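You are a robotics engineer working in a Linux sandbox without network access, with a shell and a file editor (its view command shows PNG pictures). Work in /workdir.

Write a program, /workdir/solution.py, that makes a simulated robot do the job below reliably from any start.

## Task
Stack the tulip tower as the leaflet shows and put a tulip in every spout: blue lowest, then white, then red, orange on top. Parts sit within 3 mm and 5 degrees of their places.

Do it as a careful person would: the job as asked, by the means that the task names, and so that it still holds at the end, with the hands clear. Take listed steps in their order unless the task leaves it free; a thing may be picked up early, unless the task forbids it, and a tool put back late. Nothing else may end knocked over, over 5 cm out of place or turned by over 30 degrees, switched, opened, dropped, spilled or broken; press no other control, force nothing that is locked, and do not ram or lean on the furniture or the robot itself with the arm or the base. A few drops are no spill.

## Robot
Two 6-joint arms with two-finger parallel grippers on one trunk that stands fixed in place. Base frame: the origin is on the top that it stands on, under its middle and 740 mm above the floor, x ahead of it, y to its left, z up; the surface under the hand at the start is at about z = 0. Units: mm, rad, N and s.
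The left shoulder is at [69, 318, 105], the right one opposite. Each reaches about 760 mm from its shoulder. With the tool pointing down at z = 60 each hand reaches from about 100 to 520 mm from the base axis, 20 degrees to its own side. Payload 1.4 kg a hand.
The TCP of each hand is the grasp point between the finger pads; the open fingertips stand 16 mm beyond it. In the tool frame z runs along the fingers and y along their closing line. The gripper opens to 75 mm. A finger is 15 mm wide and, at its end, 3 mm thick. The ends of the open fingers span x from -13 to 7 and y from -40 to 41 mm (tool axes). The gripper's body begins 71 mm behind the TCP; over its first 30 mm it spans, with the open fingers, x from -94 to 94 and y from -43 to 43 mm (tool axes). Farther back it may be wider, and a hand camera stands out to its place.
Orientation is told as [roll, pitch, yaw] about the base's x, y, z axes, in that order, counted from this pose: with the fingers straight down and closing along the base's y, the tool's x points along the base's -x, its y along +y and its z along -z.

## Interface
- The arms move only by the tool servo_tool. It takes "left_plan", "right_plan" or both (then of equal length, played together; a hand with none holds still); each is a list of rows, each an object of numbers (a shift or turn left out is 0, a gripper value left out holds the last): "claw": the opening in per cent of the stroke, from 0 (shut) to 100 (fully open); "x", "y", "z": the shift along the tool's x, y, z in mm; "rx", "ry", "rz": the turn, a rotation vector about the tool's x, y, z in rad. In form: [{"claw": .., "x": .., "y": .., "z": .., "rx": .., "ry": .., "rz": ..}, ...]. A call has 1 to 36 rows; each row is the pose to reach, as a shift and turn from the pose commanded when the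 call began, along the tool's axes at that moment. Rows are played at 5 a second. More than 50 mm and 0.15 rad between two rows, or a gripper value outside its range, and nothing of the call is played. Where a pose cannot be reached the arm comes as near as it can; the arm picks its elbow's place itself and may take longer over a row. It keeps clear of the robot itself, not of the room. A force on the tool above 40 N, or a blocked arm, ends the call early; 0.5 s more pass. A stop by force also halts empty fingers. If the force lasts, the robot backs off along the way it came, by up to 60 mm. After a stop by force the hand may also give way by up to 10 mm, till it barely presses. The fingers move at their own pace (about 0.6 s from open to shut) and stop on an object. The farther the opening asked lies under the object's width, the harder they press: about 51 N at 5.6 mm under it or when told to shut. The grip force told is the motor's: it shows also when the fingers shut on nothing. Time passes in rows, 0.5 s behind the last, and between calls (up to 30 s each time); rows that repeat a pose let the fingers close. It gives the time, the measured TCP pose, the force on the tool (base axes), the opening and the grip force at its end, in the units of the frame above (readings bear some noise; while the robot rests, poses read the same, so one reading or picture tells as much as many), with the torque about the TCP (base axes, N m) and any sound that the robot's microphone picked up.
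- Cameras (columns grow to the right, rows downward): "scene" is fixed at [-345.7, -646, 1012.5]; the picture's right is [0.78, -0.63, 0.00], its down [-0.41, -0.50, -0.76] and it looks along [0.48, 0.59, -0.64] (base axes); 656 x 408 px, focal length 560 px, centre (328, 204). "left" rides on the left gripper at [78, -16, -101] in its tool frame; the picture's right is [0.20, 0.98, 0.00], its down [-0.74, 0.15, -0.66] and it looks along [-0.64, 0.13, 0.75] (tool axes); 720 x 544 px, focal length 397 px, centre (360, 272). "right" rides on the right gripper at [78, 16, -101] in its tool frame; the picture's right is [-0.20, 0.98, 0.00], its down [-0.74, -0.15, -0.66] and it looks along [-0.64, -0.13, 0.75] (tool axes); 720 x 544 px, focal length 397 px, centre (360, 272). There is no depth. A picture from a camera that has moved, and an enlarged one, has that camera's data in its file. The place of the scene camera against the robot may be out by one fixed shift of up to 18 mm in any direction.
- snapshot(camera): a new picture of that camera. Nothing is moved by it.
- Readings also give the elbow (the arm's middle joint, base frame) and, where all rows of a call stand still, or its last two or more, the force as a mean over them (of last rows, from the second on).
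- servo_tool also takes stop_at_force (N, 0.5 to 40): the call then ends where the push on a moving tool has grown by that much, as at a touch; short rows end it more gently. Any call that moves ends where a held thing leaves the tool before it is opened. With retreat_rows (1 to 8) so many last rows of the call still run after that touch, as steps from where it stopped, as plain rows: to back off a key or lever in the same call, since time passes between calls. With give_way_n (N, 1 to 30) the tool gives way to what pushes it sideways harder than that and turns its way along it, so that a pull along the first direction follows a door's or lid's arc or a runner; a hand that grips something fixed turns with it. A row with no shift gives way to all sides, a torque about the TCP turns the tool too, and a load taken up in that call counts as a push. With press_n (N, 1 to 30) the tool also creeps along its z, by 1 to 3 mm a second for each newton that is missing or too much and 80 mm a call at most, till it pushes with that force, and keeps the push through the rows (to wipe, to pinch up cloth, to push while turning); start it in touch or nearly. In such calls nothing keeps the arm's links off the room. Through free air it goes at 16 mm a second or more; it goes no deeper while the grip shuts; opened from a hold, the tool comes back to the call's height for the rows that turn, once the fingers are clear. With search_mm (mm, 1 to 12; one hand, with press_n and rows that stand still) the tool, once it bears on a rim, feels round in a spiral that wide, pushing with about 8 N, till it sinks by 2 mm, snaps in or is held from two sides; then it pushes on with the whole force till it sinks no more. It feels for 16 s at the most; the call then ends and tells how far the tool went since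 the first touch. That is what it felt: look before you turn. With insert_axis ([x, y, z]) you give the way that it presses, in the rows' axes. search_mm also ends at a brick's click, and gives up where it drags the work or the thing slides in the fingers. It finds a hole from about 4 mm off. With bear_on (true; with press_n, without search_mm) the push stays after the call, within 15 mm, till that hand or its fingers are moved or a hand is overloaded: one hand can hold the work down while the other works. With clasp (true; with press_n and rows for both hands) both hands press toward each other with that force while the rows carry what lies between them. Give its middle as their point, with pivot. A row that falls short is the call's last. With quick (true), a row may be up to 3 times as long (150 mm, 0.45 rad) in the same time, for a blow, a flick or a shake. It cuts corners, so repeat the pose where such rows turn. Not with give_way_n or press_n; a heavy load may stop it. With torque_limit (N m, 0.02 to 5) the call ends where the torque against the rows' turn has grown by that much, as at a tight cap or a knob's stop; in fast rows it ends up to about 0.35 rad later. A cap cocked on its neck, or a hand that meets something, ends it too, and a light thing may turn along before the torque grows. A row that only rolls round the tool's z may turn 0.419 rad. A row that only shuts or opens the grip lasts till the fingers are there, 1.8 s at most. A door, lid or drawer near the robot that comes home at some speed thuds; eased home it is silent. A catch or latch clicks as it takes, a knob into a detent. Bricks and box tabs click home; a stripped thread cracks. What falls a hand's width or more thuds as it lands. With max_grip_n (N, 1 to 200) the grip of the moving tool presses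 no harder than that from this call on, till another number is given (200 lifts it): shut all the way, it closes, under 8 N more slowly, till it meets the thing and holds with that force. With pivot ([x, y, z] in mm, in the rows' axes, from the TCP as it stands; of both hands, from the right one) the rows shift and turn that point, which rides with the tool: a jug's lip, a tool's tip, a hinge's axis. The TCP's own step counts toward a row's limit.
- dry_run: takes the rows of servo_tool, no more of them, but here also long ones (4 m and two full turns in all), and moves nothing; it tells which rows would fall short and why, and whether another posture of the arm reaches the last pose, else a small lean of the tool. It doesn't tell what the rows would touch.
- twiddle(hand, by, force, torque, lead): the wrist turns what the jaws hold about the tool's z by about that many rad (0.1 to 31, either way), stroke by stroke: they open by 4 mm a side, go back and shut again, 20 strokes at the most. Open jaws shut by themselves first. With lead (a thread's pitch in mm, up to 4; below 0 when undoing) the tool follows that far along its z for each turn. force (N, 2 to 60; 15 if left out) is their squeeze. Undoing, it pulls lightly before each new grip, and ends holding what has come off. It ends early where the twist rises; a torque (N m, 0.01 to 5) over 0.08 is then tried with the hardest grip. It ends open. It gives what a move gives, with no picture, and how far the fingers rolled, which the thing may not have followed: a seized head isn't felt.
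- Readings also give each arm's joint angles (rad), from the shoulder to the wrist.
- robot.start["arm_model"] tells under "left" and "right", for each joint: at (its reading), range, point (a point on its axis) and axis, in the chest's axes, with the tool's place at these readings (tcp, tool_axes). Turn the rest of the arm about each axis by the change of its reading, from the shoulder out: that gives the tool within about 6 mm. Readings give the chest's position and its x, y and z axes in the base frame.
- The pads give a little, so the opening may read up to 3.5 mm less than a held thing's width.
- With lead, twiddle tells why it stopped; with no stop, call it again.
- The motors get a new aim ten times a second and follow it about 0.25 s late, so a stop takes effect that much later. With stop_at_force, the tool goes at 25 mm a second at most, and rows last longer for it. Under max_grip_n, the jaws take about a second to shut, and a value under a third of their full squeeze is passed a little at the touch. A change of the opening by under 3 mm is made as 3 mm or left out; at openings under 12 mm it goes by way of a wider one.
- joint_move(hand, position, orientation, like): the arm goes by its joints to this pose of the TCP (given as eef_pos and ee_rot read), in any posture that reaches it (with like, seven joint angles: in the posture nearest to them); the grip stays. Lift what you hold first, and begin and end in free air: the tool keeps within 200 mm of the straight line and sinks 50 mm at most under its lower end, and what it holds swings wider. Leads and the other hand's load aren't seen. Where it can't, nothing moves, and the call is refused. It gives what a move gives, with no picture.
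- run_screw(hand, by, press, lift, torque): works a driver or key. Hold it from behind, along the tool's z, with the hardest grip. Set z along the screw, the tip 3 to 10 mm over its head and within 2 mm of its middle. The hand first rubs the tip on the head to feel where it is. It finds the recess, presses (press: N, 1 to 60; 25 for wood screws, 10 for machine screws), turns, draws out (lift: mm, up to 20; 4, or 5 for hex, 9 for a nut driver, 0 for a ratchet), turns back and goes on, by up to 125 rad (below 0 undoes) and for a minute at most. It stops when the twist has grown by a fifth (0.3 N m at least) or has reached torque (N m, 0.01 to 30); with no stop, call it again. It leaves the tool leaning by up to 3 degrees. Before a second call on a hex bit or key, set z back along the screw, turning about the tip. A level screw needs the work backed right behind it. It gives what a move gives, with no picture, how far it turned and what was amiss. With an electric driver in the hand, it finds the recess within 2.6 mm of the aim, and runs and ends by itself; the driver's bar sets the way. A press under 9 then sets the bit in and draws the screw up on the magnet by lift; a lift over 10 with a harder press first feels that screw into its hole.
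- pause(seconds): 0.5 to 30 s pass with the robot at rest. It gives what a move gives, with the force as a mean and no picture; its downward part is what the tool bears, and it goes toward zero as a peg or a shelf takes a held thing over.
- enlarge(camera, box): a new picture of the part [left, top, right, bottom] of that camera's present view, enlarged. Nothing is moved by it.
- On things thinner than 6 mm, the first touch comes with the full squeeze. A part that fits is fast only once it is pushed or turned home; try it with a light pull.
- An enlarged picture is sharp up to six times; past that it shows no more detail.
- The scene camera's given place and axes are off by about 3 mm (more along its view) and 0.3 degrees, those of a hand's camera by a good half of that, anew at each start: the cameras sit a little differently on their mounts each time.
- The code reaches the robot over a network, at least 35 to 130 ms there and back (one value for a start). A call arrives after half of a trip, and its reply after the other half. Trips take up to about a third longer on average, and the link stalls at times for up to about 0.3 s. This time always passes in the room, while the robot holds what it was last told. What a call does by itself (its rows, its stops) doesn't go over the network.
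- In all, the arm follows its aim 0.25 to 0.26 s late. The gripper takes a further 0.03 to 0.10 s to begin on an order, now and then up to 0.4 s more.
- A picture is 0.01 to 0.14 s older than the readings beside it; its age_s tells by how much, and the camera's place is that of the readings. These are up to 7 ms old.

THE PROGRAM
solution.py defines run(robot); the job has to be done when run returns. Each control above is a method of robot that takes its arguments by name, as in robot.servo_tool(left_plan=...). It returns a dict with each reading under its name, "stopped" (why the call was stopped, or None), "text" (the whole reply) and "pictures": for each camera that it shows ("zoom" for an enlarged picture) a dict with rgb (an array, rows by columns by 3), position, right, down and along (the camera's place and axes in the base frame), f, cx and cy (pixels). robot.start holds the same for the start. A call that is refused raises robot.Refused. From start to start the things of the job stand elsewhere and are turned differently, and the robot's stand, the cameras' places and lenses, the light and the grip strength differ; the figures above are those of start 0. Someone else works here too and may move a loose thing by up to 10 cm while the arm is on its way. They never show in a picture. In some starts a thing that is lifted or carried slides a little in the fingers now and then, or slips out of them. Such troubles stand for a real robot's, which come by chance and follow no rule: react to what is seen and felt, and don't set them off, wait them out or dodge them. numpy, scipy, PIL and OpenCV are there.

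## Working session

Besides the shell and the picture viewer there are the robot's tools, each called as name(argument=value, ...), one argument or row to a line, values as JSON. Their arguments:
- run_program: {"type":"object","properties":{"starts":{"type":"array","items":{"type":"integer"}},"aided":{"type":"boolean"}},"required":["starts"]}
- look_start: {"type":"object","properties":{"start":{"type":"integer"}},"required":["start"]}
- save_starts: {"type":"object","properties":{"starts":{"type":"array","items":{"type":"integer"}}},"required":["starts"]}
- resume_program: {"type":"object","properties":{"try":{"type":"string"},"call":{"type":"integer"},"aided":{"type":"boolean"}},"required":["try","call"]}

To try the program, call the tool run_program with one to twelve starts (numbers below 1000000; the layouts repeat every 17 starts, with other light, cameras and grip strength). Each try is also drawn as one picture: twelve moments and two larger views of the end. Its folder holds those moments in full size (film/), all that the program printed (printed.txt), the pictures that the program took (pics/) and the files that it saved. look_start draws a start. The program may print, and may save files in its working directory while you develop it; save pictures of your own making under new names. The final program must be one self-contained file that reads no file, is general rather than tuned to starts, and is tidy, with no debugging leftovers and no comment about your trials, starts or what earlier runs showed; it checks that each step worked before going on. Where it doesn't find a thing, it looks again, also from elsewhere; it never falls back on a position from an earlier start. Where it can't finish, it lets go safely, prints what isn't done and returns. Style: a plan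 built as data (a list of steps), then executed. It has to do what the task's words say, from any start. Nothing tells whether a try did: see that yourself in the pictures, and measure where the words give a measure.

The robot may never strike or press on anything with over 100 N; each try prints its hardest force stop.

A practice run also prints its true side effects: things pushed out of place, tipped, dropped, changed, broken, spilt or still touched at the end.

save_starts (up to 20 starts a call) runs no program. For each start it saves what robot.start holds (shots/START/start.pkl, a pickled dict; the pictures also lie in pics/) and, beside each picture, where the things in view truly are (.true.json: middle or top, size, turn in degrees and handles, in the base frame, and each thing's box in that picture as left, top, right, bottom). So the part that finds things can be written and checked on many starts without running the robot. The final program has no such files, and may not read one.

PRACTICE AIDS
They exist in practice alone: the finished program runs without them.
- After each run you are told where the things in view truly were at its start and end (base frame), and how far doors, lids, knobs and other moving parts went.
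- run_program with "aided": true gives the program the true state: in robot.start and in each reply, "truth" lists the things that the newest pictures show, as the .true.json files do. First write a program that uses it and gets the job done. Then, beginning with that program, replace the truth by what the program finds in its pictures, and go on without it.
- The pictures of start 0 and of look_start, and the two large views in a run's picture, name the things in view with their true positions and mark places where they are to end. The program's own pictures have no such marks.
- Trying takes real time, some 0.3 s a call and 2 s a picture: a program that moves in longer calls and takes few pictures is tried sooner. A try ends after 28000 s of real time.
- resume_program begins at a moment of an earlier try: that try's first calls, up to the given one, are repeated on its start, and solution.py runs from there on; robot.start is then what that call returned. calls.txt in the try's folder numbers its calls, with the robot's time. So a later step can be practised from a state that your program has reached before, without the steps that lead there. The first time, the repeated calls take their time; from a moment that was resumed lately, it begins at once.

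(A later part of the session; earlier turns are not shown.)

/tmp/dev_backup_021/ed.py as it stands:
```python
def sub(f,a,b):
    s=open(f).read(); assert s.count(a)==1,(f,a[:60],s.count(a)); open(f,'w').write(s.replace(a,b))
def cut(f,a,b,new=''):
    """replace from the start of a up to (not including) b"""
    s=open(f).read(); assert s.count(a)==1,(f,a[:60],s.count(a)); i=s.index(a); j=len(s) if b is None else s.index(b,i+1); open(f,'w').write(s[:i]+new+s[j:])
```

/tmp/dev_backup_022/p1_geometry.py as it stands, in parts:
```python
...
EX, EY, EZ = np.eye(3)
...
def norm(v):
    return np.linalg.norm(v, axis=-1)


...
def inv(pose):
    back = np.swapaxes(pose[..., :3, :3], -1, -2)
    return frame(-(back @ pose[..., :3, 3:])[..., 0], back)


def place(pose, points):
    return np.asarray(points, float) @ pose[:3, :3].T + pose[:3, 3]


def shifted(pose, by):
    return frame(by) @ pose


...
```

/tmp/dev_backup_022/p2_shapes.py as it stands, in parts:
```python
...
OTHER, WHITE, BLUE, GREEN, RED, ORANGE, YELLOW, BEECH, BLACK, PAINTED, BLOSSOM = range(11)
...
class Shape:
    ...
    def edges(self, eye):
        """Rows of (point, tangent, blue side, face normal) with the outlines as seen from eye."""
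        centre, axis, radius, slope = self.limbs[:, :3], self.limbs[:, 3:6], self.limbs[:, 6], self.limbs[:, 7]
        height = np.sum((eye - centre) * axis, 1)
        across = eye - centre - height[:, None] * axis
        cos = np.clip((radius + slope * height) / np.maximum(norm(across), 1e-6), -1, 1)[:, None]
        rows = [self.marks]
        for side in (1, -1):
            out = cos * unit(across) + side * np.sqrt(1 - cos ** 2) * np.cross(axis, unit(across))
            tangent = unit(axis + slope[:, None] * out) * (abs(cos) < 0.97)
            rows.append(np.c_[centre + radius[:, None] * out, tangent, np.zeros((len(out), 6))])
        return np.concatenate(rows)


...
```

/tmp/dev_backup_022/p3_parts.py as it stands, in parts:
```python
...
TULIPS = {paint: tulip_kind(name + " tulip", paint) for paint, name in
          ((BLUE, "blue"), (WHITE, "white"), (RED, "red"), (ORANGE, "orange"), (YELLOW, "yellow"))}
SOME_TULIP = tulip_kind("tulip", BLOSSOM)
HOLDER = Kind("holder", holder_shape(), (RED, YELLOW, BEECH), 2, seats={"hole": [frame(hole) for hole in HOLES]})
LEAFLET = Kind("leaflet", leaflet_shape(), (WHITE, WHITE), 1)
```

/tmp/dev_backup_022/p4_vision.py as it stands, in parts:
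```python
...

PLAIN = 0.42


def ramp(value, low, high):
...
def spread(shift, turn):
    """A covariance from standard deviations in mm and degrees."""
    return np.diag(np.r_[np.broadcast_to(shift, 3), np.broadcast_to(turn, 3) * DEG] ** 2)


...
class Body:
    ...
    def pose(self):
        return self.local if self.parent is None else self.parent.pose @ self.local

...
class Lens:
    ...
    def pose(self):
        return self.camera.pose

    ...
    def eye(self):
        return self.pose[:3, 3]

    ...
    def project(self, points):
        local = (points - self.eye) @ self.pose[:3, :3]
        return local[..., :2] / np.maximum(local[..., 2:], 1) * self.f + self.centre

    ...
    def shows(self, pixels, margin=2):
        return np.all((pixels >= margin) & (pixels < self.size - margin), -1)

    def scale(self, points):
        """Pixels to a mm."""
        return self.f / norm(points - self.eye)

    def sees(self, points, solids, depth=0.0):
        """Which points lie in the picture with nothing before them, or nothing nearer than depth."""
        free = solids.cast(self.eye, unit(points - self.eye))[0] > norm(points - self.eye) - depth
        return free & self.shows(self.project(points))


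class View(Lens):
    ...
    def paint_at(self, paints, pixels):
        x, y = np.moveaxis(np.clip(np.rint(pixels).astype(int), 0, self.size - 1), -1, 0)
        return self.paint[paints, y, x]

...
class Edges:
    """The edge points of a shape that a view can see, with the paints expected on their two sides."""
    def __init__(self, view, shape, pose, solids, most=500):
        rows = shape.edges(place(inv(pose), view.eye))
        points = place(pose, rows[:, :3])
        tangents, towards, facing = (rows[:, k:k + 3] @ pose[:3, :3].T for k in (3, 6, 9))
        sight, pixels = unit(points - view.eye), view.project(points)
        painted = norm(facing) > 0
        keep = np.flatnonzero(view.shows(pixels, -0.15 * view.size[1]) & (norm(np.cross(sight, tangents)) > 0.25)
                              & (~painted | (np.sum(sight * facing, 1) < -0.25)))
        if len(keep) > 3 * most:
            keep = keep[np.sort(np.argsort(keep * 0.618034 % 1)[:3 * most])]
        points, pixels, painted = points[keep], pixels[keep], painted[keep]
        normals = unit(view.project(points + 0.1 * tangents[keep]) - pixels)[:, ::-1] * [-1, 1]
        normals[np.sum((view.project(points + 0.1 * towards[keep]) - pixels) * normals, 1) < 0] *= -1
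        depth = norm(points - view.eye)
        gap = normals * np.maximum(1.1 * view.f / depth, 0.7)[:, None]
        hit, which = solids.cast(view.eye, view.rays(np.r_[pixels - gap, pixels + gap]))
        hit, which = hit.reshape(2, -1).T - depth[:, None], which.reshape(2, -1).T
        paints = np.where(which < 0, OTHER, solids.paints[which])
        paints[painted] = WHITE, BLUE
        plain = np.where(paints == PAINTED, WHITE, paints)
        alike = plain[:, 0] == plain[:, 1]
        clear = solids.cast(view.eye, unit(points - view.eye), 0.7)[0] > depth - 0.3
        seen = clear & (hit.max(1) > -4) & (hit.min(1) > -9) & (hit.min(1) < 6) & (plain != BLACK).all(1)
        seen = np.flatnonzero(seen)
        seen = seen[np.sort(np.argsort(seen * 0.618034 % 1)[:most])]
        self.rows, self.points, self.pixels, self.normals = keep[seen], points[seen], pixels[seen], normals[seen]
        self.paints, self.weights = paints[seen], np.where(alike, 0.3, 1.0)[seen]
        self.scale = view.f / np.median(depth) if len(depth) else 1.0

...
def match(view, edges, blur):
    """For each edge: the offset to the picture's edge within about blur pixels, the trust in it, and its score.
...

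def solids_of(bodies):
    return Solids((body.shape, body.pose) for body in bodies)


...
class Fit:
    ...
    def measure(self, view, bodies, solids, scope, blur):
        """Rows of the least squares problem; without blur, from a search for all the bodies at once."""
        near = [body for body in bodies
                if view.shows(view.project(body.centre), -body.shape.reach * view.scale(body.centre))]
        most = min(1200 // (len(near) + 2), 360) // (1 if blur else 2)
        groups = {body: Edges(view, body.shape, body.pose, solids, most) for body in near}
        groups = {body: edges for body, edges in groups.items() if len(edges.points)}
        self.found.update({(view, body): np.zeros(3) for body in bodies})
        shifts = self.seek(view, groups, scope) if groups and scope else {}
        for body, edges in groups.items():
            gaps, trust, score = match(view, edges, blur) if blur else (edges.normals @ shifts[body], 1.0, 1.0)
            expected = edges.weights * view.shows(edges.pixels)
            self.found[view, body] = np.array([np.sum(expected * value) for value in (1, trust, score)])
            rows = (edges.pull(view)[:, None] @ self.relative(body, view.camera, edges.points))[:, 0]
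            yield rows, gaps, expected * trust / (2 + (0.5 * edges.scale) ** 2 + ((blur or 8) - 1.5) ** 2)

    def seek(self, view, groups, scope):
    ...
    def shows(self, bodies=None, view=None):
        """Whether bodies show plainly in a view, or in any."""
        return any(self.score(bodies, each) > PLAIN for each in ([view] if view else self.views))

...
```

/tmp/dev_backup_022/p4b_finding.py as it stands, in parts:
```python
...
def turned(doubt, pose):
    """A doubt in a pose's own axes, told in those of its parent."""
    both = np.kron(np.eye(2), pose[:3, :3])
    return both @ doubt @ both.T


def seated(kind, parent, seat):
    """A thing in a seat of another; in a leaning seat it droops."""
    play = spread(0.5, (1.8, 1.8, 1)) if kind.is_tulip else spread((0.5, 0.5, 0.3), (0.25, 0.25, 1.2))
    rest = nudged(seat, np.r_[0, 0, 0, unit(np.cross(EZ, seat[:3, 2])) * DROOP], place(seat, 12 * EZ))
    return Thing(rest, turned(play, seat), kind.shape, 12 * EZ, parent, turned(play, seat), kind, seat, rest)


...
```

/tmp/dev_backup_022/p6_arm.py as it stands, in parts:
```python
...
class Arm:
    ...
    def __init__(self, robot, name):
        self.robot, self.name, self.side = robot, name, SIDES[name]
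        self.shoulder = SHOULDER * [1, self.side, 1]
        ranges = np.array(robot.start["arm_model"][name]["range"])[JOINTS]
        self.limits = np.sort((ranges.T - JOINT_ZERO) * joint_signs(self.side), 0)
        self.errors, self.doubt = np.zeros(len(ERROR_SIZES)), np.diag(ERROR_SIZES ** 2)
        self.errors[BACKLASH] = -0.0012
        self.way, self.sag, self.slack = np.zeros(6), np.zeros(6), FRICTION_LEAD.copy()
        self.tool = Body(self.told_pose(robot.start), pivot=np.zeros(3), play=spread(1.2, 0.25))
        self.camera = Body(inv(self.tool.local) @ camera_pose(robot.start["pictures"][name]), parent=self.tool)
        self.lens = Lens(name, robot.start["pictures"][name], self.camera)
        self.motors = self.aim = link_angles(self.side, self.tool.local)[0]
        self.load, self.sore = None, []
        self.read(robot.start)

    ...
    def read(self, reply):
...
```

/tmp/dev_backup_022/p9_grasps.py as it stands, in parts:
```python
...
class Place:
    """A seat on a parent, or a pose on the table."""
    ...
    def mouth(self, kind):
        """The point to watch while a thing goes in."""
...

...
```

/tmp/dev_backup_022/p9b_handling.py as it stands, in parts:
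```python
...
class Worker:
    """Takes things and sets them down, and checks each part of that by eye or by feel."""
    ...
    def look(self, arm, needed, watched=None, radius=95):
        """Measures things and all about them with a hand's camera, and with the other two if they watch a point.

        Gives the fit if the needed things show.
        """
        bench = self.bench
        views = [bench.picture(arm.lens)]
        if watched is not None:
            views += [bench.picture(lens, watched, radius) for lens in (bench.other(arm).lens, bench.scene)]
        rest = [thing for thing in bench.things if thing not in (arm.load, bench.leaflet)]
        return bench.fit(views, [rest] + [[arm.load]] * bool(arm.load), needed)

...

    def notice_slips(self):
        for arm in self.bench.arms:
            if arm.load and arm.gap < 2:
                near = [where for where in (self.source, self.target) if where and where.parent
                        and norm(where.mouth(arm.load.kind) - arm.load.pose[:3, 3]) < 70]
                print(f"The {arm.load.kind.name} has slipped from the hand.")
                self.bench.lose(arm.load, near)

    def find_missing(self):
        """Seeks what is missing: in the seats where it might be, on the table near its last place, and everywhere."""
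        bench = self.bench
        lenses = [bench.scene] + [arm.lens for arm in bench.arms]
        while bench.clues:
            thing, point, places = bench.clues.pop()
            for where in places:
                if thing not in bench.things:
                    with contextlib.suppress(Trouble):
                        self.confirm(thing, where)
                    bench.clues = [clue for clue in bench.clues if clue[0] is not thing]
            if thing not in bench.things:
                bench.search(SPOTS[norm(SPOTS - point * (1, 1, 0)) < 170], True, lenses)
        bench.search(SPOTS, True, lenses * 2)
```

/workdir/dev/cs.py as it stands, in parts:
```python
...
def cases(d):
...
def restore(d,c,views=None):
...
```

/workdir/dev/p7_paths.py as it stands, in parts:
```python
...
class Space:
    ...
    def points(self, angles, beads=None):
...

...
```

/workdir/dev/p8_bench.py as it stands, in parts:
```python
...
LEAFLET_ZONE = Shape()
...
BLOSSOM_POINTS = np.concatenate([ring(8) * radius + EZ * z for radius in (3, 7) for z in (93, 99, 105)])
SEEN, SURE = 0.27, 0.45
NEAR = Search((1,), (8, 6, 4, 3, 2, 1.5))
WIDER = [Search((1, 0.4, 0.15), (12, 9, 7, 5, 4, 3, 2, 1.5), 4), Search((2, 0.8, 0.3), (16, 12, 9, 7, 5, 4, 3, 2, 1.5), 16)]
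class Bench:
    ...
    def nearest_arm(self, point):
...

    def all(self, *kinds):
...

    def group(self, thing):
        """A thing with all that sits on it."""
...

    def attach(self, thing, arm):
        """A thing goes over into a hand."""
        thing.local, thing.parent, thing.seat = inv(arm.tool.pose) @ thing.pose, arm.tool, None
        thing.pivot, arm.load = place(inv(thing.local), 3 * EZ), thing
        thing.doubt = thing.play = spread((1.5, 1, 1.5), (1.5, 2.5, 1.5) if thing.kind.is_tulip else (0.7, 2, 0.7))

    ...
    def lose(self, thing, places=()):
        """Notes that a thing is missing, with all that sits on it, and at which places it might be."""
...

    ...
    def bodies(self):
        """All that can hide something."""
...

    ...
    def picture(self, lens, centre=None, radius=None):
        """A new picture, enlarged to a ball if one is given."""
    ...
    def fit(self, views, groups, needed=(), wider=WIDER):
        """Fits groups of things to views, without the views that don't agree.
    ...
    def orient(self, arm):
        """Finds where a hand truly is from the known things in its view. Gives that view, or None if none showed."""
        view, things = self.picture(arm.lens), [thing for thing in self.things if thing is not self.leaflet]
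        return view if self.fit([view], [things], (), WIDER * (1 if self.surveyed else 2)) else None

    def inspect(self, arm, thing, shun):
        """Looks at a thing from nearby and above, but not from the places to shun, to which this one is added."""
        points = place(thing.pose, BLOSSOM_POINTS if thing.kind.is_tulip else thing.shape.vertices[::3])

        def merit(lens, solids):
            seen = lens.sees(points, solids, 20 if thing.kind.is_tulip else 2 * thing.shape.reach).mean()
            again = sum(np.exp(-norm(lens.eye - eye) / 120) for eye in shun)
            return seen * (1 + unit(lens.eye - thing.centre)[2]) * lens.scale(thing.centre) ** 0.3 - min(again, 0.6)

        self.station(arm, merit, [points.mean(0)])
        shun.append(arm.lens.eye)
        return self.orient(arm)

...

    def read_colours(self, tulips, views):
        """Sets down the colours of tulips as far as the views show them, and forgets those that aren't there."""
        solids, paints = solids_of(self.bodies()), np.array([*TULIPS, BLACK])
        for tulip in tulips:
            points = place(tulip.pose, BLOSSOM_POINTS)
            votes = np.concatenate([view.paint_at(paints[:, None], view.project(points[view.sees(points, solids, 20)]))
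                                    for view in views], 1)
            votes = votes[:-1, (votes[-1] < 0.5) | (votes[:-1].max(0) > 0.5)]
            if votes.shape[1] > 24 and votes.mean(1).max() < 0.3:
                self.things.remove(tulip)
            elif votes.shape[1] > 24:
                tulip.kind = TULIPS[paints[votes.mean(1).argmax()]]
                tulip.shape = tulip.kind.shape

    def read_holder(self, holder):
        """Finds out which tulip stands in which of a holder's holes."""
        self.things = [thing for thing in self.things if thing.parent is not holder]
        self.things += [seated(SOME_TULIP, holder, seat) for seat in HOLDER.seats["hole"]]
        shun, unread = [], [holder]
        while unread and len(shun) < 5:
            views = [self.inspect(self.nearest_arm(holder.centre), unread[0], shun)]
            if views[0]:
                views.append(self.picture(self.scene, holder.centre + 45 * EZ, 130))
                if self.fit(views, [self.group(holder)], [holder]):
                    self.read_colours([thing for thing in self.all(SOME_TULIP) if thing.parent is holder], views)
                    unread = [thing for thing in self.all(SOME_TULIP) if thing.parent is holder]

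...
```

```bash
cd /workdir/dev; export OMP_NUM_THREADS=1 OPENBLAS_NUM_THREADS=1; cat > h3.py <<'EOF'
from cs import *
import sys,os
var=sys.argv[1]
if os.path.exists('/tmp/var_%s.py'%var): exec(open('/tmp/var_%s.py'%var).read())
R=[]
for d in sys.argv[2:]:
    for c in cases(d):
        load=[a[5] for a in c['arms'] if a[5] is not None]
        if load and 'tulip' in c['things'][load[0]][0] and c['stack'][1:3]==['measure','give'] and len(c['needed'])==2:
            b,views,groups,needed=restore(d,c);th=needed[0];r=b.fit(views,groups,needed)
            if not r: continue
            for k,v in enumerate(views):
                e=Edges(v,th.shape,th.pose,solids_of(b.bodies()),900)
                if not len(e.points): continue
                g,t,s=match(v,e,1.5);loc=place(inv(th.pose),e.points);ax=place(th.pose,loc*(0,0,1)+(0,0,1)*np.where(loc[:,2:]>82.9,96-loc[:,2:],np.where(loc[:,2:]<1,3,0)))
                sg=np.sign(np.sum((e.pixels-v.project(ax))*e.normals,1));sc=v.scale(e.points)
                R+=[(k,z,x/w,x,tt) for z,x,w,tt,ok in zip(loc[:,2],g*sg,sc,t,v.shows(e.pixels)) if ok and tt>.3]
R=np.array(R);bins=[-1,.1,1.6,8,20,35,50,65,75,82.9,84.6,87.1,91.1,96,101,107]
print(var,bins)
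for k in range(3):
    print(k,'mm',np.array([np.median(R[m,2]) if (m:=(R[:,0]==k)&(R[:,1]>a)&(R[:,1]<=b)).sum()>5 else np.nan for a,b in zip(bins,bins[1:])]))
    print(k,'px',np.array([np.median(R[m,3]) if (m:=(R[:,0]==k)&(R[:,1]>a)&(R[:,1]<=b)).sum()>5 else np.nan for a,b in zip(bins,bins[1:])]))
EOF
D="../runs/022_start38 ../runs/022_start28 ../runs/022_start47 ../runs/022_start0"; (timeout 570 python h3.py dome $D > /tmp/g5a.txt 2>&1 & timeout 570 python h3.py lindome $D > /tmp/g5b.txt 2>&1; wait); cat /tmp/g5?.txt
```

```text
dome [-1, 0.1, 1.6, 8, 20, 35, 50, 65, 75, 82.9, 84.6, 87.1, 91.1, 96, 101, 107]
0 mm [ 0.36   nan -0.04 -0.01 -0.03 -0.04 -0.05 -0.05 -0.03 -0.06  0.13 -0.     nan   nan   nan]
0 px [ 0.71   nan -0.09 -0.02 -0.08 -0.1  -0.14 -0.14 -0.1  -0.19  0.4  -0.01   nan   nan   nan]
1 mm [-0.02  0.01 -0.03 -0.02 -0.01 -0.01 -0.   -0.   -0.   -0.13  0.15  0.07 -0.02  0.1   0.13]
1 px [-0.05  0.02 -0.09 -0.06 -0.02 -0.01 -0.   -0.01 -0.   -0.35  0.41  0.17 -0.07  0.27  0.36]
2 mm [ 0.1   0.   -0.03  0.01  0.05  0.1   0.12  0.15  0.02 -0.09  0.15  0.15  0.17 -0.03 -0.01]
2 px [ 0.22  0.01 -0.07  0.02  0.11  0.22  0.27  0.33  0.04 -0.2   0.33  0.33  0.39 -0.06 -0.03]
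lindome [-1, 0.1, 1.6, 8, 20, 35, 50, 65, 75, 82.9, 84.6, 87.1, 91.1, 96, 101, 107]
0 mm [ 0.18   nan  0.08  0.1   0.12  0.14  0.14  0.13  0.14 -0.09  0.19  0.06 -0.24   nan   nan]
0 px [ 0.36   nan  0.17  0.22  0.31  0.38  0.39  0.38  0.42 -0.27  0.59  0.17 -0.73   nan   nan]
1 mm [-0.04  0.09  0.17  0.17  0.18  0.17  0.18  0.17  0.17 -0.1   0.23  0.15  0.06  0.14  0.18]
1 px [-0.11  0.27  0.47  0.49  0.5   0.49  0.49  0.47  0.45 -0.28  0.6   0.37  0.17  0.4   0.49]
2 mm [-0.02 -0.03  0.1   0.13  0.14  0.15  0.17  0.18  0.14 -0.14  0.22  0.19  0.27  0.07   nan]
2 px [-0.05 -0.05  0.21  0.28  0.3   0.32  0.37  0.39  0.31 -0.31  0.48  0.42  0.6   0.16   nan]
```

```bash
cd /workdir/dev; export OMP_NUM_THREADS=1 OPENBLAS_NUM_THREADS=1; cat > /tmp/e5.py <<'EOF'
from ed import *
sub('p2_shapes.py','''tangent, np.zeros((len(out), 6))])''','''tangent, out, 0 * out])''')
sub('p2_shapes.py','''"""Rows of (point, tangent, blue side, face normal) with''','''"""Rows of (point, tangent, blue or outer side, face normal) with''')
sub('p4_vision.py','''        self.scale = view.f / np.median(depth)''','''        self.sided = norm(towards[self.rows]) > 0
        self.scale = view.f / np.median(depth)''')
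sub('p4_vision.py','''            yield rows, gaps, expected * trust / (2 + (0.5 * edges.scale) ** 2 + ((blur or 8) - 1.5) ** 2)
''','''            weights = expected * trust / (2 + (0.5 * edges.scale) ** 2 + ((blur or 8) - 1.5) ** 2)
            yield *(unswollen(values, weights * edges.sided) for values in (rows, gaps)), weights
''')
sub('p4_vision.py','''def solids_of(''','''def unswollen(values, weights):
    """Values without most of their weighted mean: blur and light make all outlines swell or shrink together."""
    total = weights.sum() + 1e-9
    return values - (1 - (1 + SWELL ** 2 * total) ** -0.5) * np.multiply.outer(weights > 0, weights @ values / total)


def solids_of(''')
sub('p4_vision.py','PLAIN = 0.42\n','PLAIN = 0.42\nSWELL = 1.5\n')
EOF
PYTHONPATH=. python /tmp/e5.py; D="../runs/022_start38 ../runs/022_start28 ../runs/022_start47"; (timeout 570 python h2.py sw $D > /tmp/g5a.txt 2>&1 & timeout 570 python h2.py dome $D > /tmp/g5b.txt 2>&1; wait); cat /tmp/g5?.txt
```

```text
_start38 48 blue  40 [0.2 1.7 3.9 5.1] moved [-0.4 -0.4  1.1 -1.1  0.6  0.9]
_start47 78 white 39 [2.2 3.8 6.3 6.8] moved [-2.8 -0.6  3.2 -0.4  2.4  0.2]
sw n 119 across [1.43 2.47 3.73 6.83] along [0.69 1.25 1.97 4.11] moved mean [-0.38 -0.33  0.92 -0.21  1.05  0.11] sd [1.41 1.25 1.44 0.69 1.26 0.59]
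_start38 48 blue  40 [1.2 4.3 6.7 8.7] moved [-0.8 -0.3  0.3 -0.9  0.4  0.8]
_start38 62 blue  29 [2.1 2.3 4.1] moved [-2.6  0.7  2.6 -0.2  1.1  0.3]
_start28 40 blue  40 [2.  1.6 2.2 2.3 6.1] moved [ 4.8 -0.7 -4.4  0.1 -4.7 -0.1]
_start28 68 white 40 [0.2 2.1 5.  4.2] moved [ 0.1  2.   0.2  0.7  0.1 -0.3]
_start47 78 white 39 [3.2 4.3 7.5 8.9] moved [-3.1 -0.6  2.6 -0.4  2.4  0.2]
_start47 128 red t 41 [1.8 2.5 3.6 5.9] moved [ 0.1  0.3 -1.   0.2  0.1 -0.1]
dome n 122 across [1.77 2.73 4.99 8.89] along [0.78 1.42 2.1  2.46] moved mean [-0.5  -0.33  0.51 -0.21  0.92  0.11] sd [1.35 1.23 1.43 0.67 1.26 0.55]
```

```bash
cd /workdir/dev; export OMP_NUM_THREADS=1 OPENBLAS_NUM_THREADS=1; cat > k1.py <<'EOF'
"""presence and colour statistics for holder holes"""
from cs import *
import sys
STEM=EZ*np.arange(28,80,2)[:,None];P=np.array([*TULIPS,BLACK]);R=[]
for d in sys.argv[2:]:
    for c in cases(d):
        if c['k']<10 or not c['ok'] or c['stack'][1] not in('sight','inspect','read_holder') and c['k']%4: continue
        if any(t[0]=='tulip' for t in c['things']): continue
        b,views,groups,needed=restore(d,c);b.surveyed=True
        r=b.fit(views,groups,needed)
        if not r: continue
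        W=Worker(b);ghost=[seated(SOME_TULIP,h,p.seat) for h in b.all(HOLDER) for p in [Place(h,s) for s in HOLDER.seats['hole'] if not any(t.parent is h and abs(t.seat-s).max()<1e-3 for t in b.things)]]
        real=[t for t in b.things if t.kind.is_tulip and t.parent in b.all(HOLDER)]
        solids=solids_of(b.bodies()+ghost)
        for v in r.views:
            for t in real+ghost:
                if not r.shows([t.parent],v): continue
                pts=place(t.pose,BLOSSOM_POINTS);votes=v.paint_at(P[:,None],v.project(pts[v.sees(pts,solids,20)]));votes=votes[:-1,(votes[-1]<.5)|(votes[:-1].max(0)>.5)]
                pts=place(t.pose,STEM);g=v.paint_at(GREEN,v.project(pts[v.sees(pts,solids,9)]))
                R.append((d[-7:],c['k'],v.name,t.kind.name[:3],len(g),g.mean() if len(g) else 0,votes.shape[1],votes.mean(1) if votes.size else np.zeros(5),v.scale(t.centre)))
pickle.dump(R,open(sys.argv[1],'wb'))
EOF
(timeout 570 python k1.py /tmp/k1a.pkl ../runs/022_start{38,28,47,0} ../runs/021_start{2,3} & timeout 570 python k1.py /tmp/k1b.pkl ../runs/022_start27 ../runs/021_start{7,9} ../runs/020_start{6,8}; wait); python - <<'EOF'
import pickle,numpy as np
np.set_printoptions(precision=2,suppress=True,linewidth=200)
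R=pickle.load(open('/tmp/k1a.pkl','rb'))+pickle.load(open('/tmp/k1b.pkl','rb'))
q=[0,1,5,25,50,75,95,99,100]
for name in ('blu','whi','red','ora','yel','tul'):
    g=[r[5] for r in R if r[3]==name and r[4]>=10];print(name,'stem',len(g),np.percentile(g,q))
    V=np.array([r[7] for r in R if r[3]==name and r[6]>24]);i=('blu','whi','red','ora','yel','tul').index(name)
    if i<5: print('   own',len(V),np.percentile(V[:,i],q),'other',np.percentile(np.delete(V,i,1).max(1),q),'wrong',[v for v in V if v.argmax()!=i][:6])
    else: print('   max',np.percentile(V.max(1),q))
EOF
```

```text
Traceback (most recent call last):
  File "/workdir/dev/k1.py", line 12, in <module>
    W=Worker(b);ghost=[seated(SOME_TULIP,h,p.seat) for h in b.all(HOLDER) for p in [Place(h,s) for s in HOLDER.seats['hole'] if not any(t.parent is h and abs(t.seat-s).max()<1e-3 for t in b.things)]]
                                                                                                                                    ~~~^^^^^^^^^^^^^^^^^^^^^^^^^^^^^^^^^^^^^^^^^^^^^^^^^^^^^^^^^^^^^^
  File "/workdir/dev/k1.py", line 12, in <genexpr>
    W=Worker(b);ghost=[seated(SOME_TULIP,h,p.seat) for h in b.all(HOLDER) for p in [Place(h,s) for s in HOLDER.seats['hole'] if not any(t.parent is h and abs(t.seat-s).max()<1e-3 for t in b.things)]]
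                                                                                                                                                              ~~~~~~^~
TypeError: unsupported operand type(s) for -: 'NoneType' and 'float'
Traceback (most recent call last):
  File "<stdin>", line 3, in <module>
FileNotFoundError: [Errno 2] No such file or directory: '/tmp/k1b.pkl'
```

```bash
cd /workdir/dev; export OMP_NUM_THREADS=1 OPENBLAS_NUM_THREADS=1; sed -i 's/abs(t.seat-s).max()<1e-3/norm(t.local[:3,3]-s[:3,3])<10/' k1.py; timeout 570 python k1.py /tmp/k1b.pkl ../runs/022_start27 ../runs/021_start{7,9} ../runs/020_start{6,8}; cat > k2.py <<'EOF'
import pickle,numpy as np
np.set_printoptions(precision=2,suppress=True,linewidth=200)
R=pickle.load(open('/tmp/k1a.pkl','rb'))+pickle.load(open('/tmp/k1b.pkl','rb'))
q=[0,1,5,25,50,75,95,99,100]
for name in ('blu','whi','red','ora','yel','tul'):
    g=[r[5] for r in R if r[3]==name and r[4]>=10];print(name,'stem',len(g),np.percentile(g,q))
    V=np.array([r[7] for r in R if r[3]==name and r[6]>24]);i=('blu','whi','red','ora','yel','tul').index(name)
    if i<5: print('   own',len(V),np.percentile(V[:,i],q),'other',np.percentile(np.delete(V,i,1).max(1),q),'wrong',[v for v in V if v.argmax()!=i][:6])
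    else: print('   max',np.percentile(V.max(1),q))
EOF
python k2.py
```

```text
blu stem 239 [0.43 0.62 0.89 0.99 1.   1.   1.   1.   1.  ]
   own 184 [0.75 0.85 0.9  1.   1.   1.   1.   1.   1.  ] other [0.   0.   0.   0.   0.   0.   0.09 0.17 0.19] wrong []
whi stem 407 [0.   0.44 0.83 1.   1.   1.   1.   1.   1.  ]
   own 314 [0.08 0.21 0.55 0.92 0.99 1.   1.   1.   1.  ] other [0.   0.   0.   0.   0.   0.   0.04 0.09 0.17] wrong [array([0.  , 0.08, 0.  , 0.02, 0.17], dtype=float32)]
red stem 586 [0.   0.38 0.8  0.98 1.   1.   1.   1.   1.  ]
   own 486 [0.48 0.71 0.88 0.99 1.   1.   1.   1.   1.  ] other [0.   0.   0.   0.   0.   0.   0.06 0.16 0.36] wrong []
ora stem 171 [0.31 0.49 0.71 0.96 1.   1.   1.   1.   1.  ]
   own 133 [0.08 0.36 0.71 0.92 0.99 1.   1.   1.   1.  ] other [0.   0.   0.   0.   0.   0.03 0.17 0.62 0.87] wrong [array([0.  , 0.  , 0.53, 0.47, 0.  ], dtype=float32), array([0.  , 0.  , 0.66, 0.34, 0.  ], dtype=float32), array([0.  , 0.87, 0.  , 0.08, 0.  ], dtype=float32)]
yel stem 344 [0.14 0.42 0.75 0.99 1.   1.   1.   1.   1.  ]
   own 276 [0.2  0.4  0.6  0.87 0.95 1.   1.   1.   1.  ] other [0.   0.   0.   0.   0.   0.02 0.12 0.28 0.43] wrong [array([0.04, 0.  , 0.  , 0.34, 0.25], dtype=float32), array([0.  , 0.  , 0.02, 0.43, 0.2 ], dtype=float32)]
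tul stem 1056 [0.   0.   0.   0.   0.   0.   0.05 0.85 1.  ]
   max [0.   0.   0.   0.02 0.21 0.73 1.   1.   1.  ]
```

```bash
cd /workdir/dev; export OMP_NUM_THREADS=1 OPENBLAS_NUM_THREADS=1; cat > /tmp/e6.py <<'EOF'
from ed import *
f='p8_bench.py'
sub(f,'''SEEN, SURE =''','''STEM_POINTS = EZ * np.arange(28, 80, 2)[:, None]
SEEN, SURE =''')
sub(f,'''    def attach(self''','''    def landmarks(self):
        """The things to fit pictures by. Tulips that are only surmised serve while the holders are still full."""
        unfit = (LEAFLET, SOME_TULIP) if self.surveyed else (LEAFLET,)
        return [thing for thing in self.things if thing.kind not in unfit]

    def attach(self''')
sub(f,'''        view, things = self.picture(arm.lens), [thing for thing in self.things if thing is not self.leaflet]
        return view if self.fit([view], [things], (), WIDER * (1 if self.surveyed else 2)) else None''',
'''        view = self.picture(arm.lens)
        return view if self.fit([view], [self.landmarks()], (), WIDER * (1 if self.surveyed else 2)) else None''')
sub(f,'''BLOSSOM_POINTS if thing.kind.is_tulip else thing.shape.vertices[::3])''','''np.r_[BLOSSOM_POINTS, STEM_POINTS] if thing.kind.is_tulip else thing.shape.vertices[::3])''')
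cut(f,'    def read_colours(','    def read_holder(','''    def read_colours(self, tulips, views):
        """Forgets the tulips whose stems are plainly absent, and sets down the colours of those that show plainly."""
        solids, paints = solids_of(self.bodies()), np.array([*TULIPS, GREEN, BLACK])

        def votes(points, depth):
            found = np.concatenate([view.paint_at(paints[:, None], view.project(points[view.sees(points, solids, depth)]))
                                    for view in views], 1)
            return found[:-1, (found[-1] < 0.5) | (found[:-1].max(0) > 0.5)]

        for tulip in tulips:
            stem, blossom = votes(place(tulip.pose, STEM_POINTS), 9)[-1], votes(place(tulip.pose, BLOSSOM_POINTS), 20)[:-1]
            if len(stem) > 9 and stem.mean() < 0.25:
                self.things.remove(tulip)
            elif blossom.shape[1] > 24 and (len(stem) > 9 or tulip.kind is not SOME_TULIP):
                second, best = np.sort(blossom.mean(1))[-2:]
                if best > max(0.4, 3 * second):
                    tulip.kind = TULIPS[paints[blossom.mean(1).argmax()]]
                    tulip.shape = tulip.kind.shape

''')
sub(f,'''        while unread and len(shun) < 5:
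            views = [self.inspect(self.nearest_arm(holder.centre), unread[0], shun)]
            if views[0]:
                views.append(self.picture(self.scene, holder.centre + 45 * EZ, 130))
                if self.fit(views, [self.group(holder)], [holder]):
                    self.read_colours([thing for thing in self.all(SOME_TULIP) if thing.parent is holder], views)
''','''        while unread and len(shun) < 6:
            views = [self.inspect(self.nearest_arm(holder.centre), unread[len(shun) % len(unread)], shun)]
            if views[0]:
                views.append(self.picture(self.scene, holder.centre + 45 * EZ, 130))
                if fit := self.fit(views, [self.landmarks()], [holder]):
                    self.read_colours([thing for thing in self.all(SOME_TULIP) if thing.parent is holder], fit.views)
''')
sub(f,'''thing.pivot, arm.load = place(inv(thing.local), 3 * EZ), thing''','''thing.pivot, arm.load, arm.hold = place(inv(thing.local), 3 * EZ), thing, arm.gap''')
sub('p6_arm.py','self.load, self.sore = None, []','self.load, self.hold, self.sore = None, 0.0, []')
f='p9b_handling.py'
sub(f,'''[thing for thing in bench.things if thing not in (arm.load, bench.leaflet)]''','''[thing for thing in bench.landmarks() if thing is not arm.load]''')
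cut(f,'    def notice_slips(','    def find_missing(','''    def notice_slips(self):
        """Tells by the jaws whether a load is gone, or has slid down to a narrower part of it."""
        for arm in self.bench.arms:
            thing = arm.load
            if thing and arm.gap < 2:
                near = [where for where in (self.source, self.target) if where and where.parent
                        and norm(where.mouth(thing.kind) - thing.pose[:3, 3]) < 70]
                print(f"The {thing.kind.name} has slipped from the hand.")
                self.bench.lose(thing, near)
            elif thing and arm.gap < arm.hold - 4:
                thing.local = inv(arm.tool.pose) @ shifted(thing.pose, -25 * EZ)
                self.bench.attach(thing, arm)
                thing.doubt = turned(spread((5, 5, 12), 5), inv(arm.tool.pose))
                self.look(arm, [thing], thing.centre)

''')
EOF
PYTHONPATH=. python /tmp/e6.py; grep -n "leaflet\|LEAFLET" p8_bench.py p9*.py; grep -n "def whole" -A10 p4b_finding.py
```

```text
p8_bench.py:7:LEAFLET_ZONE = Shape()
p8_bench.py:8:LEAFLET_ZONE.hull([(x, y, z) for x, z in ((400, 0), (540, 275), (800, 275), (800, 0)) for y in (-700, 800)], BLACK)
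p8_bench.py:9:LEAFLET_ZONE.done()
p8_bench.py:28:        groups = [[standing(LEAFLET)]] + holders + [[standing(kind)] for kind in CHINA]
p8_bench.py:30:        self.leaflet, self.clues, self.surveyed = groups[0][0], [], False
p8_bench.py:47:        unfit = (LEAFLET, SOME_TULIP) if self.surveyed else (LEAFLET,)
p8_bench.py:91:        unknown = [(LEAFLET_ZONE, np.eye(4))] if self.leaflet not in self.things else []
p8_bench.py:205:                        view = wide if model.shape is LEAFLET.shape else self.picture(lens, spot + model.shape.middle * EZ, size)
49:def whole(group):
50-    """The kind of the first of some things, with the others on it."""
51-    root, shape = group[0], Shape()
52-    if len(group) == 1:
53-        return copy.copy(root.kind)
54-    for thing in group:
55-        shape.add(thing.shape, inv(root.pose) @ thing.pose)
56-    return Kind(root.kind.name, shape.done(), root.kind.telltales, 1)
57-
58-
59-def leads(view, kind, spots, known):
```

```bash
cd /workdir/dev; export OMP_NUM_THREADS=1 OPENBLAS_NUM_THREADS=1; python - <<'EOF'
from ed import *
sub('p8_bench.py','self.leaflet, self.clues, self.surveyed = groups[0][0], [], False','self.clues, self.surveyed = [], False')
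sub('p8_bench.py','[(LEAFLET_ZONE, np.eye(4))] if self.leaflet not in self.things else []','[] if self.all(LEAFLET) else [(LEAFLET_ZONE, np.eye(4))]')
EOF
(timeout 570 python f3.py 2 ../runs/022_start{38,28,0} > /tmp/g5a.txt 2>&1 & timeout 570 python f3.py 2 ../runs/022_start{47,27} ../runs/021_start7 > /tmp/g5b.txt 2>&1; wait); cut -c1-220 /tmp/g5?.txt; cat f1.py | head -30
```

```text
022_start38 n 67 wide 8 0.8s chi [ 0.75  1.74  4.73 15.21]
022_start28 8 ['orient', 'inspect'] old True new True ['l'] 0.65>0.67 l:0.67,0.12 []
022_start28 n 64 wide 6 0.8s chi [ 0.49  1.25  2.84 16.1 ]
/022_start0 n 66 wide 6 0.9s chi [0.53 1.64 3.68 4.71]
022_start47 n 73 wide 5 0.7s chi [0.36 1.11 1.99 5.13]
022_start27 n 62 wide 5 0.8s chi [0.59 1.24 2.88 6.88]
/021_start7 0 ['orient', 'inspect'] old True new True ['l'] 0.56>0.66 l:0.66,0.00 []
/021_start7 38 ['look', 'sight'] old False new False  0.65>0.65 l:0.65,0.20 [('small', 'l', '0.03/71')]
/021_start7 54 ['look', 'sight'] old True new True ['l'] 0.63>0.67 l:0.67,0.00 []
/021_start7 134 ['look', 'measure'] old True new True ['l', 'r', 's'] 0.74>0.74 l:0.74,0.00 r:0.78,0.00 s:0.50,0.44 [('plint', 's', '0.20/53')]
/021_start7 136 ['look', 'measure'] old True new True ['l', 'r', 's'] 0.74>0.74 l:0.74,0.00 r:0.78,0.00 s:0.56,0.41 [('plint', 's', '0.26/59')]
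/021_start7 138 ['look', 'measure'] old True new True ['l', 'r', 's'] 0.74>0.74 l:0.77,0.00 r:0.76,0.00 s:0.55,0.40 [('plint', 's', '0.27/63')]
/021_start7 140 ['look', 'measure'] old True new True ['l', 'r', 's'] 0.75>0.75 l:0.79,0.00 r:0.77,0.00 s:0.59,0.30 [('plint', 's', '0.28/71')]
/021_start7 142 ['look', 'measure'] old True new True ['l', 'r', 's'] 0.73>0.73 l:0.78,0.00 r:0.77,0.00 s:0.54,0.28 [('plint', 's', '0.25/99')]
/021_start7 144 ['look', 'measure'] old True new True ['l', 'r', 's'] 0.74>0.74 l:0.78,0.00 r:0.77,0.00 s:0.57,0.27 [('plint', 's', '0.27/87')]
/021_start7 162 ['look', 'measure'] old True new True ['r', 'l'] 0.76>0.76 r:0.81,0.00 l:0.74,0.00 s:0.51,0.55 []
/021_start7 164 ['look', 'measure'] old True new True ['r', 'l'] 0.73>0.73 r:0.77,0.00 l:0.69,0.00 s:0.56,0.24 []
/021_start7 n 92 wide 27 1.1s chi [ 0.44  1.05  2.39 23.15]
"""first-fit robustness: random arm errors on recorded survey views"""
from cs import *
import sys
def sc(f,v=None): t=f.tally(None,v); return t[2]/(t[0]+8)
DIRS=['../runs/021_start%d'%k for k in (0,27,3,2)]+['../runs/020_start%d'%k for k in (1,22,6,8)]
def trials(n=3,size=1.0):
  rng=np.random.default_rng(1)
  for d in DIRS:
    cs_=[];
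    for c in cases(d):
        if 'survey' in c['stack'] or 'read_holder' in c['stack']: cs_.append(c)
        else: break
    first=cs_[0]
    for c in cs_:
        if len(c['views'])!=1 or c['views'][0][0]=='scene' or 'read_holder' in c['stack']: continue
        c2=dict(c,things=first['things'],groups=first['groups']);name=c['views'][0][0];k=0 if name=='left' else 1
        views=None
        for t in range(n):
            arms=list(c['arms']);e,D,m,w,g,l=arms[k];e0,D0=first['arms'][k][:2]
            arms[k]=((e0 if t==0 else cs_[-1]['arms'][k][0]+rng.normal(size=len(e))*ERROR_SIZES*size),D0,m,w,g,l)
            b,views,groups,needed=restore(d,dict(c2,arms=arms),views)
            for th in b.things: th.loosen()
            yield (d[-11:],c['k']),t,b,views,groups
if __name__=='__main__':
  R={};T=0;size=float(sys.argv[1])
  for key,t,b,views,groups in trials(3,size):
    t0=time.process_time();f=Fit([(views[0],groups[0])],b.bodies(),NEAR);row=[f.score()]
    for s in WIDER*2: f.improve(s);row.append(f.score())
    T+=time.process_time()-t0;R.setdefault(key,[]).append((row,f.dissent(views[0])))
  A=[]
```

```bash
cd /workdir/dev; cat mk.sh; wc -l p*.py; cat z_dev.py x5.py
```

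```text
#!/bin/bash
# usage: mk.sh [extra files]  -> /workdir/solution.py
cd /workdir/dev
cat $(ls p[0-9]*_*.py | tr _ ! | LC_ALL=C sort | tr ! _) "$@" > /workdir/solution.py
python -m py_compile /workdir/solution.py && wc -l /workdir/solution.py
    97 p1_geometry.py
   171 p2_shapes.py
   159 p3_parts.py
   348 p4_vision.py
   110 p4b_finding.py
   105 p5_kinematics.py
   242 p6_arm.py
   108 p7_paths.py
   306 p8_bench.py
   168 p9_grasps.py
   228 p9b_handling.py
   146 p9c_plan.py
     7 pl.py
  2195 total


# ---- development hooks (never part of the final program)
import pickle, time, os
from PIL import Image
np.set_printoptions(precision=1, suppress=True, linewidth=200)
TIMES, T0 = {}, time.time()
def LOG(*a):
    with open('dev.log', 'a') as f: print(*a, file=f)
class Recorder:
    def __init__(self, robot):
        self._r, self.start, self.Refused, self.n, self.t = robot, robot.start, robot.Refused, 0, 0
        self.f = open('calls.pkl', 'wb'); pickle.dump(robot.start, self.f); self.truth = None
    def __getattr__(self, name):
        def call(**kw):
            t0 = time.time()
            try: r = getattr(self._r, name)(**kw); e = TIMES.setdefault(name + ':' + kw.get('camera', ''), [0, 0]); e[0] += 1; e[1] += time.time() - t0
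            except self.Refused as e:
                pickle.dump((name, None, str(e)), self.f); LOG('REFUSED', name, e); raise
            self.n += 1; self.t = r.get('time_s', self.t)
            s = {k: v for k, v in r.items() if k != 'pictures'}
            s['pictures'] = {c: dict(p, rgb=cv2.imencode('.png', np.asarray(p['rgb']), [cv2.IMWRITE_PNG_COMPRESSION, 1])[1]) for c, p in r.get('pictures', {}).items()}
            pickle.dump((name, kw, s), self.f); self.f.flush()
            if r.get('truth'): self.truth = r['truth']
            if r.get('stopped'): LOG('STOPPED', self.n, r['stopped'])
            return r
        return call
def _draw(view, bodies, others):
    im = np.clip(255 * (view.rgb / 255) ** .8, 0, 255).astype(np.uint8).copy()
    S = solids_of(dict.fromkeys(list(bodies) + list(others)))
    for b in bodies:
        e = Edges(view, b.shape, b.pose, S, 500)
        for p, w in zip(e.pixels, e.weights):
            cv2.circle(im, tuple(np.rint(p * 16).astype(int)), 12, (0, 255, 0) if w > .5 else (255, 0, 255), -1, cv2.LINE_AA, 4)
    return im
_fit = Bench.fit
_count = itertools.count()
DRAW = True
def _dev_fit(self, views, groups, needed=(), *o):
    k = next(_count); t = time.process_time()
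    made = []
    init, improve = Fit.__init__, Fit.improve
    if getattr(init, 'spy', 0): init, improve = init.spy
    outer = Fit.__init__, Fit.improve
    def spy(f, *a, **kw):
        init(f, *a, **kw); made.append(f); tell(f)
    def spy2(f, s):
        old = f.score(); improve(f, s)
        if f.score() != old: tell(f, 'WIDER')
    spy.spy = init, improve
    def tell(f, tag=''):
        sc = lambda b=None, v=None: '%.2f/%d' % (f.tally(b, v)[2] / (f.tally(b, v)[0] + 8), f.tally(b, v)[0])
        txt = ' '.join(v.name[0] + ':' + sc(None, v) for v in views)
        txt += ' | ' + ' '.join(b.kind.name[:5] + ':' + sc([b]) for g in groups for b in g if b in needed or f.denies([b]))
        for a_ in self.arms:
            if a_.tool in f.slots:
                d = offset(f.before[a_.tool][0], a_.tool.local, a_.tool.anchor); txt += ' | %s %s %s' % (a_.name[0], d[:3], d[3:] / DEG) if abs(d[:3]).max() > 2 else ''
        for b in needed:
            d = offset(f.before[b][0], b.local, b.anchor); txt += ' | %s %s %s' % (b.kind.name[:5], d[:3], d[3:] / DEG) if abs(d * [1, 1, 1, 60, 60, 60]).max() > .7 else ''
        LOG('  fit', k, 'call', getattr(self.robot, 'n', 0), txt, '%.1fs' % (time.process_time() - t), tag)
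        if DRAW:
            os.makedirs('fits', exist_ok=True)
            for v in views: Image.fromarray(_draw(v, [b for g in groups for b in g], self.bodies())).save('fits/%03d_%s.jpg' % (k, v.name), quality=85)
    Fit.__init__, Fit.improve = spy, spy2
    try: r = _fit(self, views, groups, needed, *o)
    finally: Fit.__init__, Fit.improve = outer
    if r is None: LOG('  fit', k, 'REJECTED')
    return r
Bench.fit = _dev_fit
_rec = recognise
def recognise(view, kinds, spot, known, fallen):
    t = time.process_time(); s, k, p = _rec(view, kinds, spot, known, fallen)
    LOG('  recognise', view.name, spot[:2], '%.2f' % s, k and (k.name, p[:3, 3], round(np.degrees(np.arccos(min(1, p[2, 2]))))), '%.1fs' % (time.process_time() - t))
    return s, k, p
KINDS = {k.name: k for k in CHINA + list(TULIPS.values()) + [SOME_TULIP, HOLDER, LEAFLET]}
def dump_world(bench, name='world.pkl'):
    th = bench.things
    pickle.dump(dict(things=[(t.kind.name, t.pose, th.index(t.parent) if t.parent in th else None, t.seat) for t in th],
                     scene=(bench.scene.camera.local, bench.scene.f), arms=[(a.errors, a.doubt, a.motors, a.way) for a in bench.arms]), open(name, 'wb'))


_run, _survey = run, Bench.survey
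BENCH = []
def _dev_survey(self):
    BENCH.append(self)
    try: _survey(self)
    finally: dump_world(self)
Bench.survey = _dev_survey
def run(robot):
    try: _run(Recorder(robot))
    finally:
        dump_world(BENCH[0], 'end.pkl')
        LOG('END cpu %.0f real %.0f' % (time.process_time(), time.time() - T0))
```

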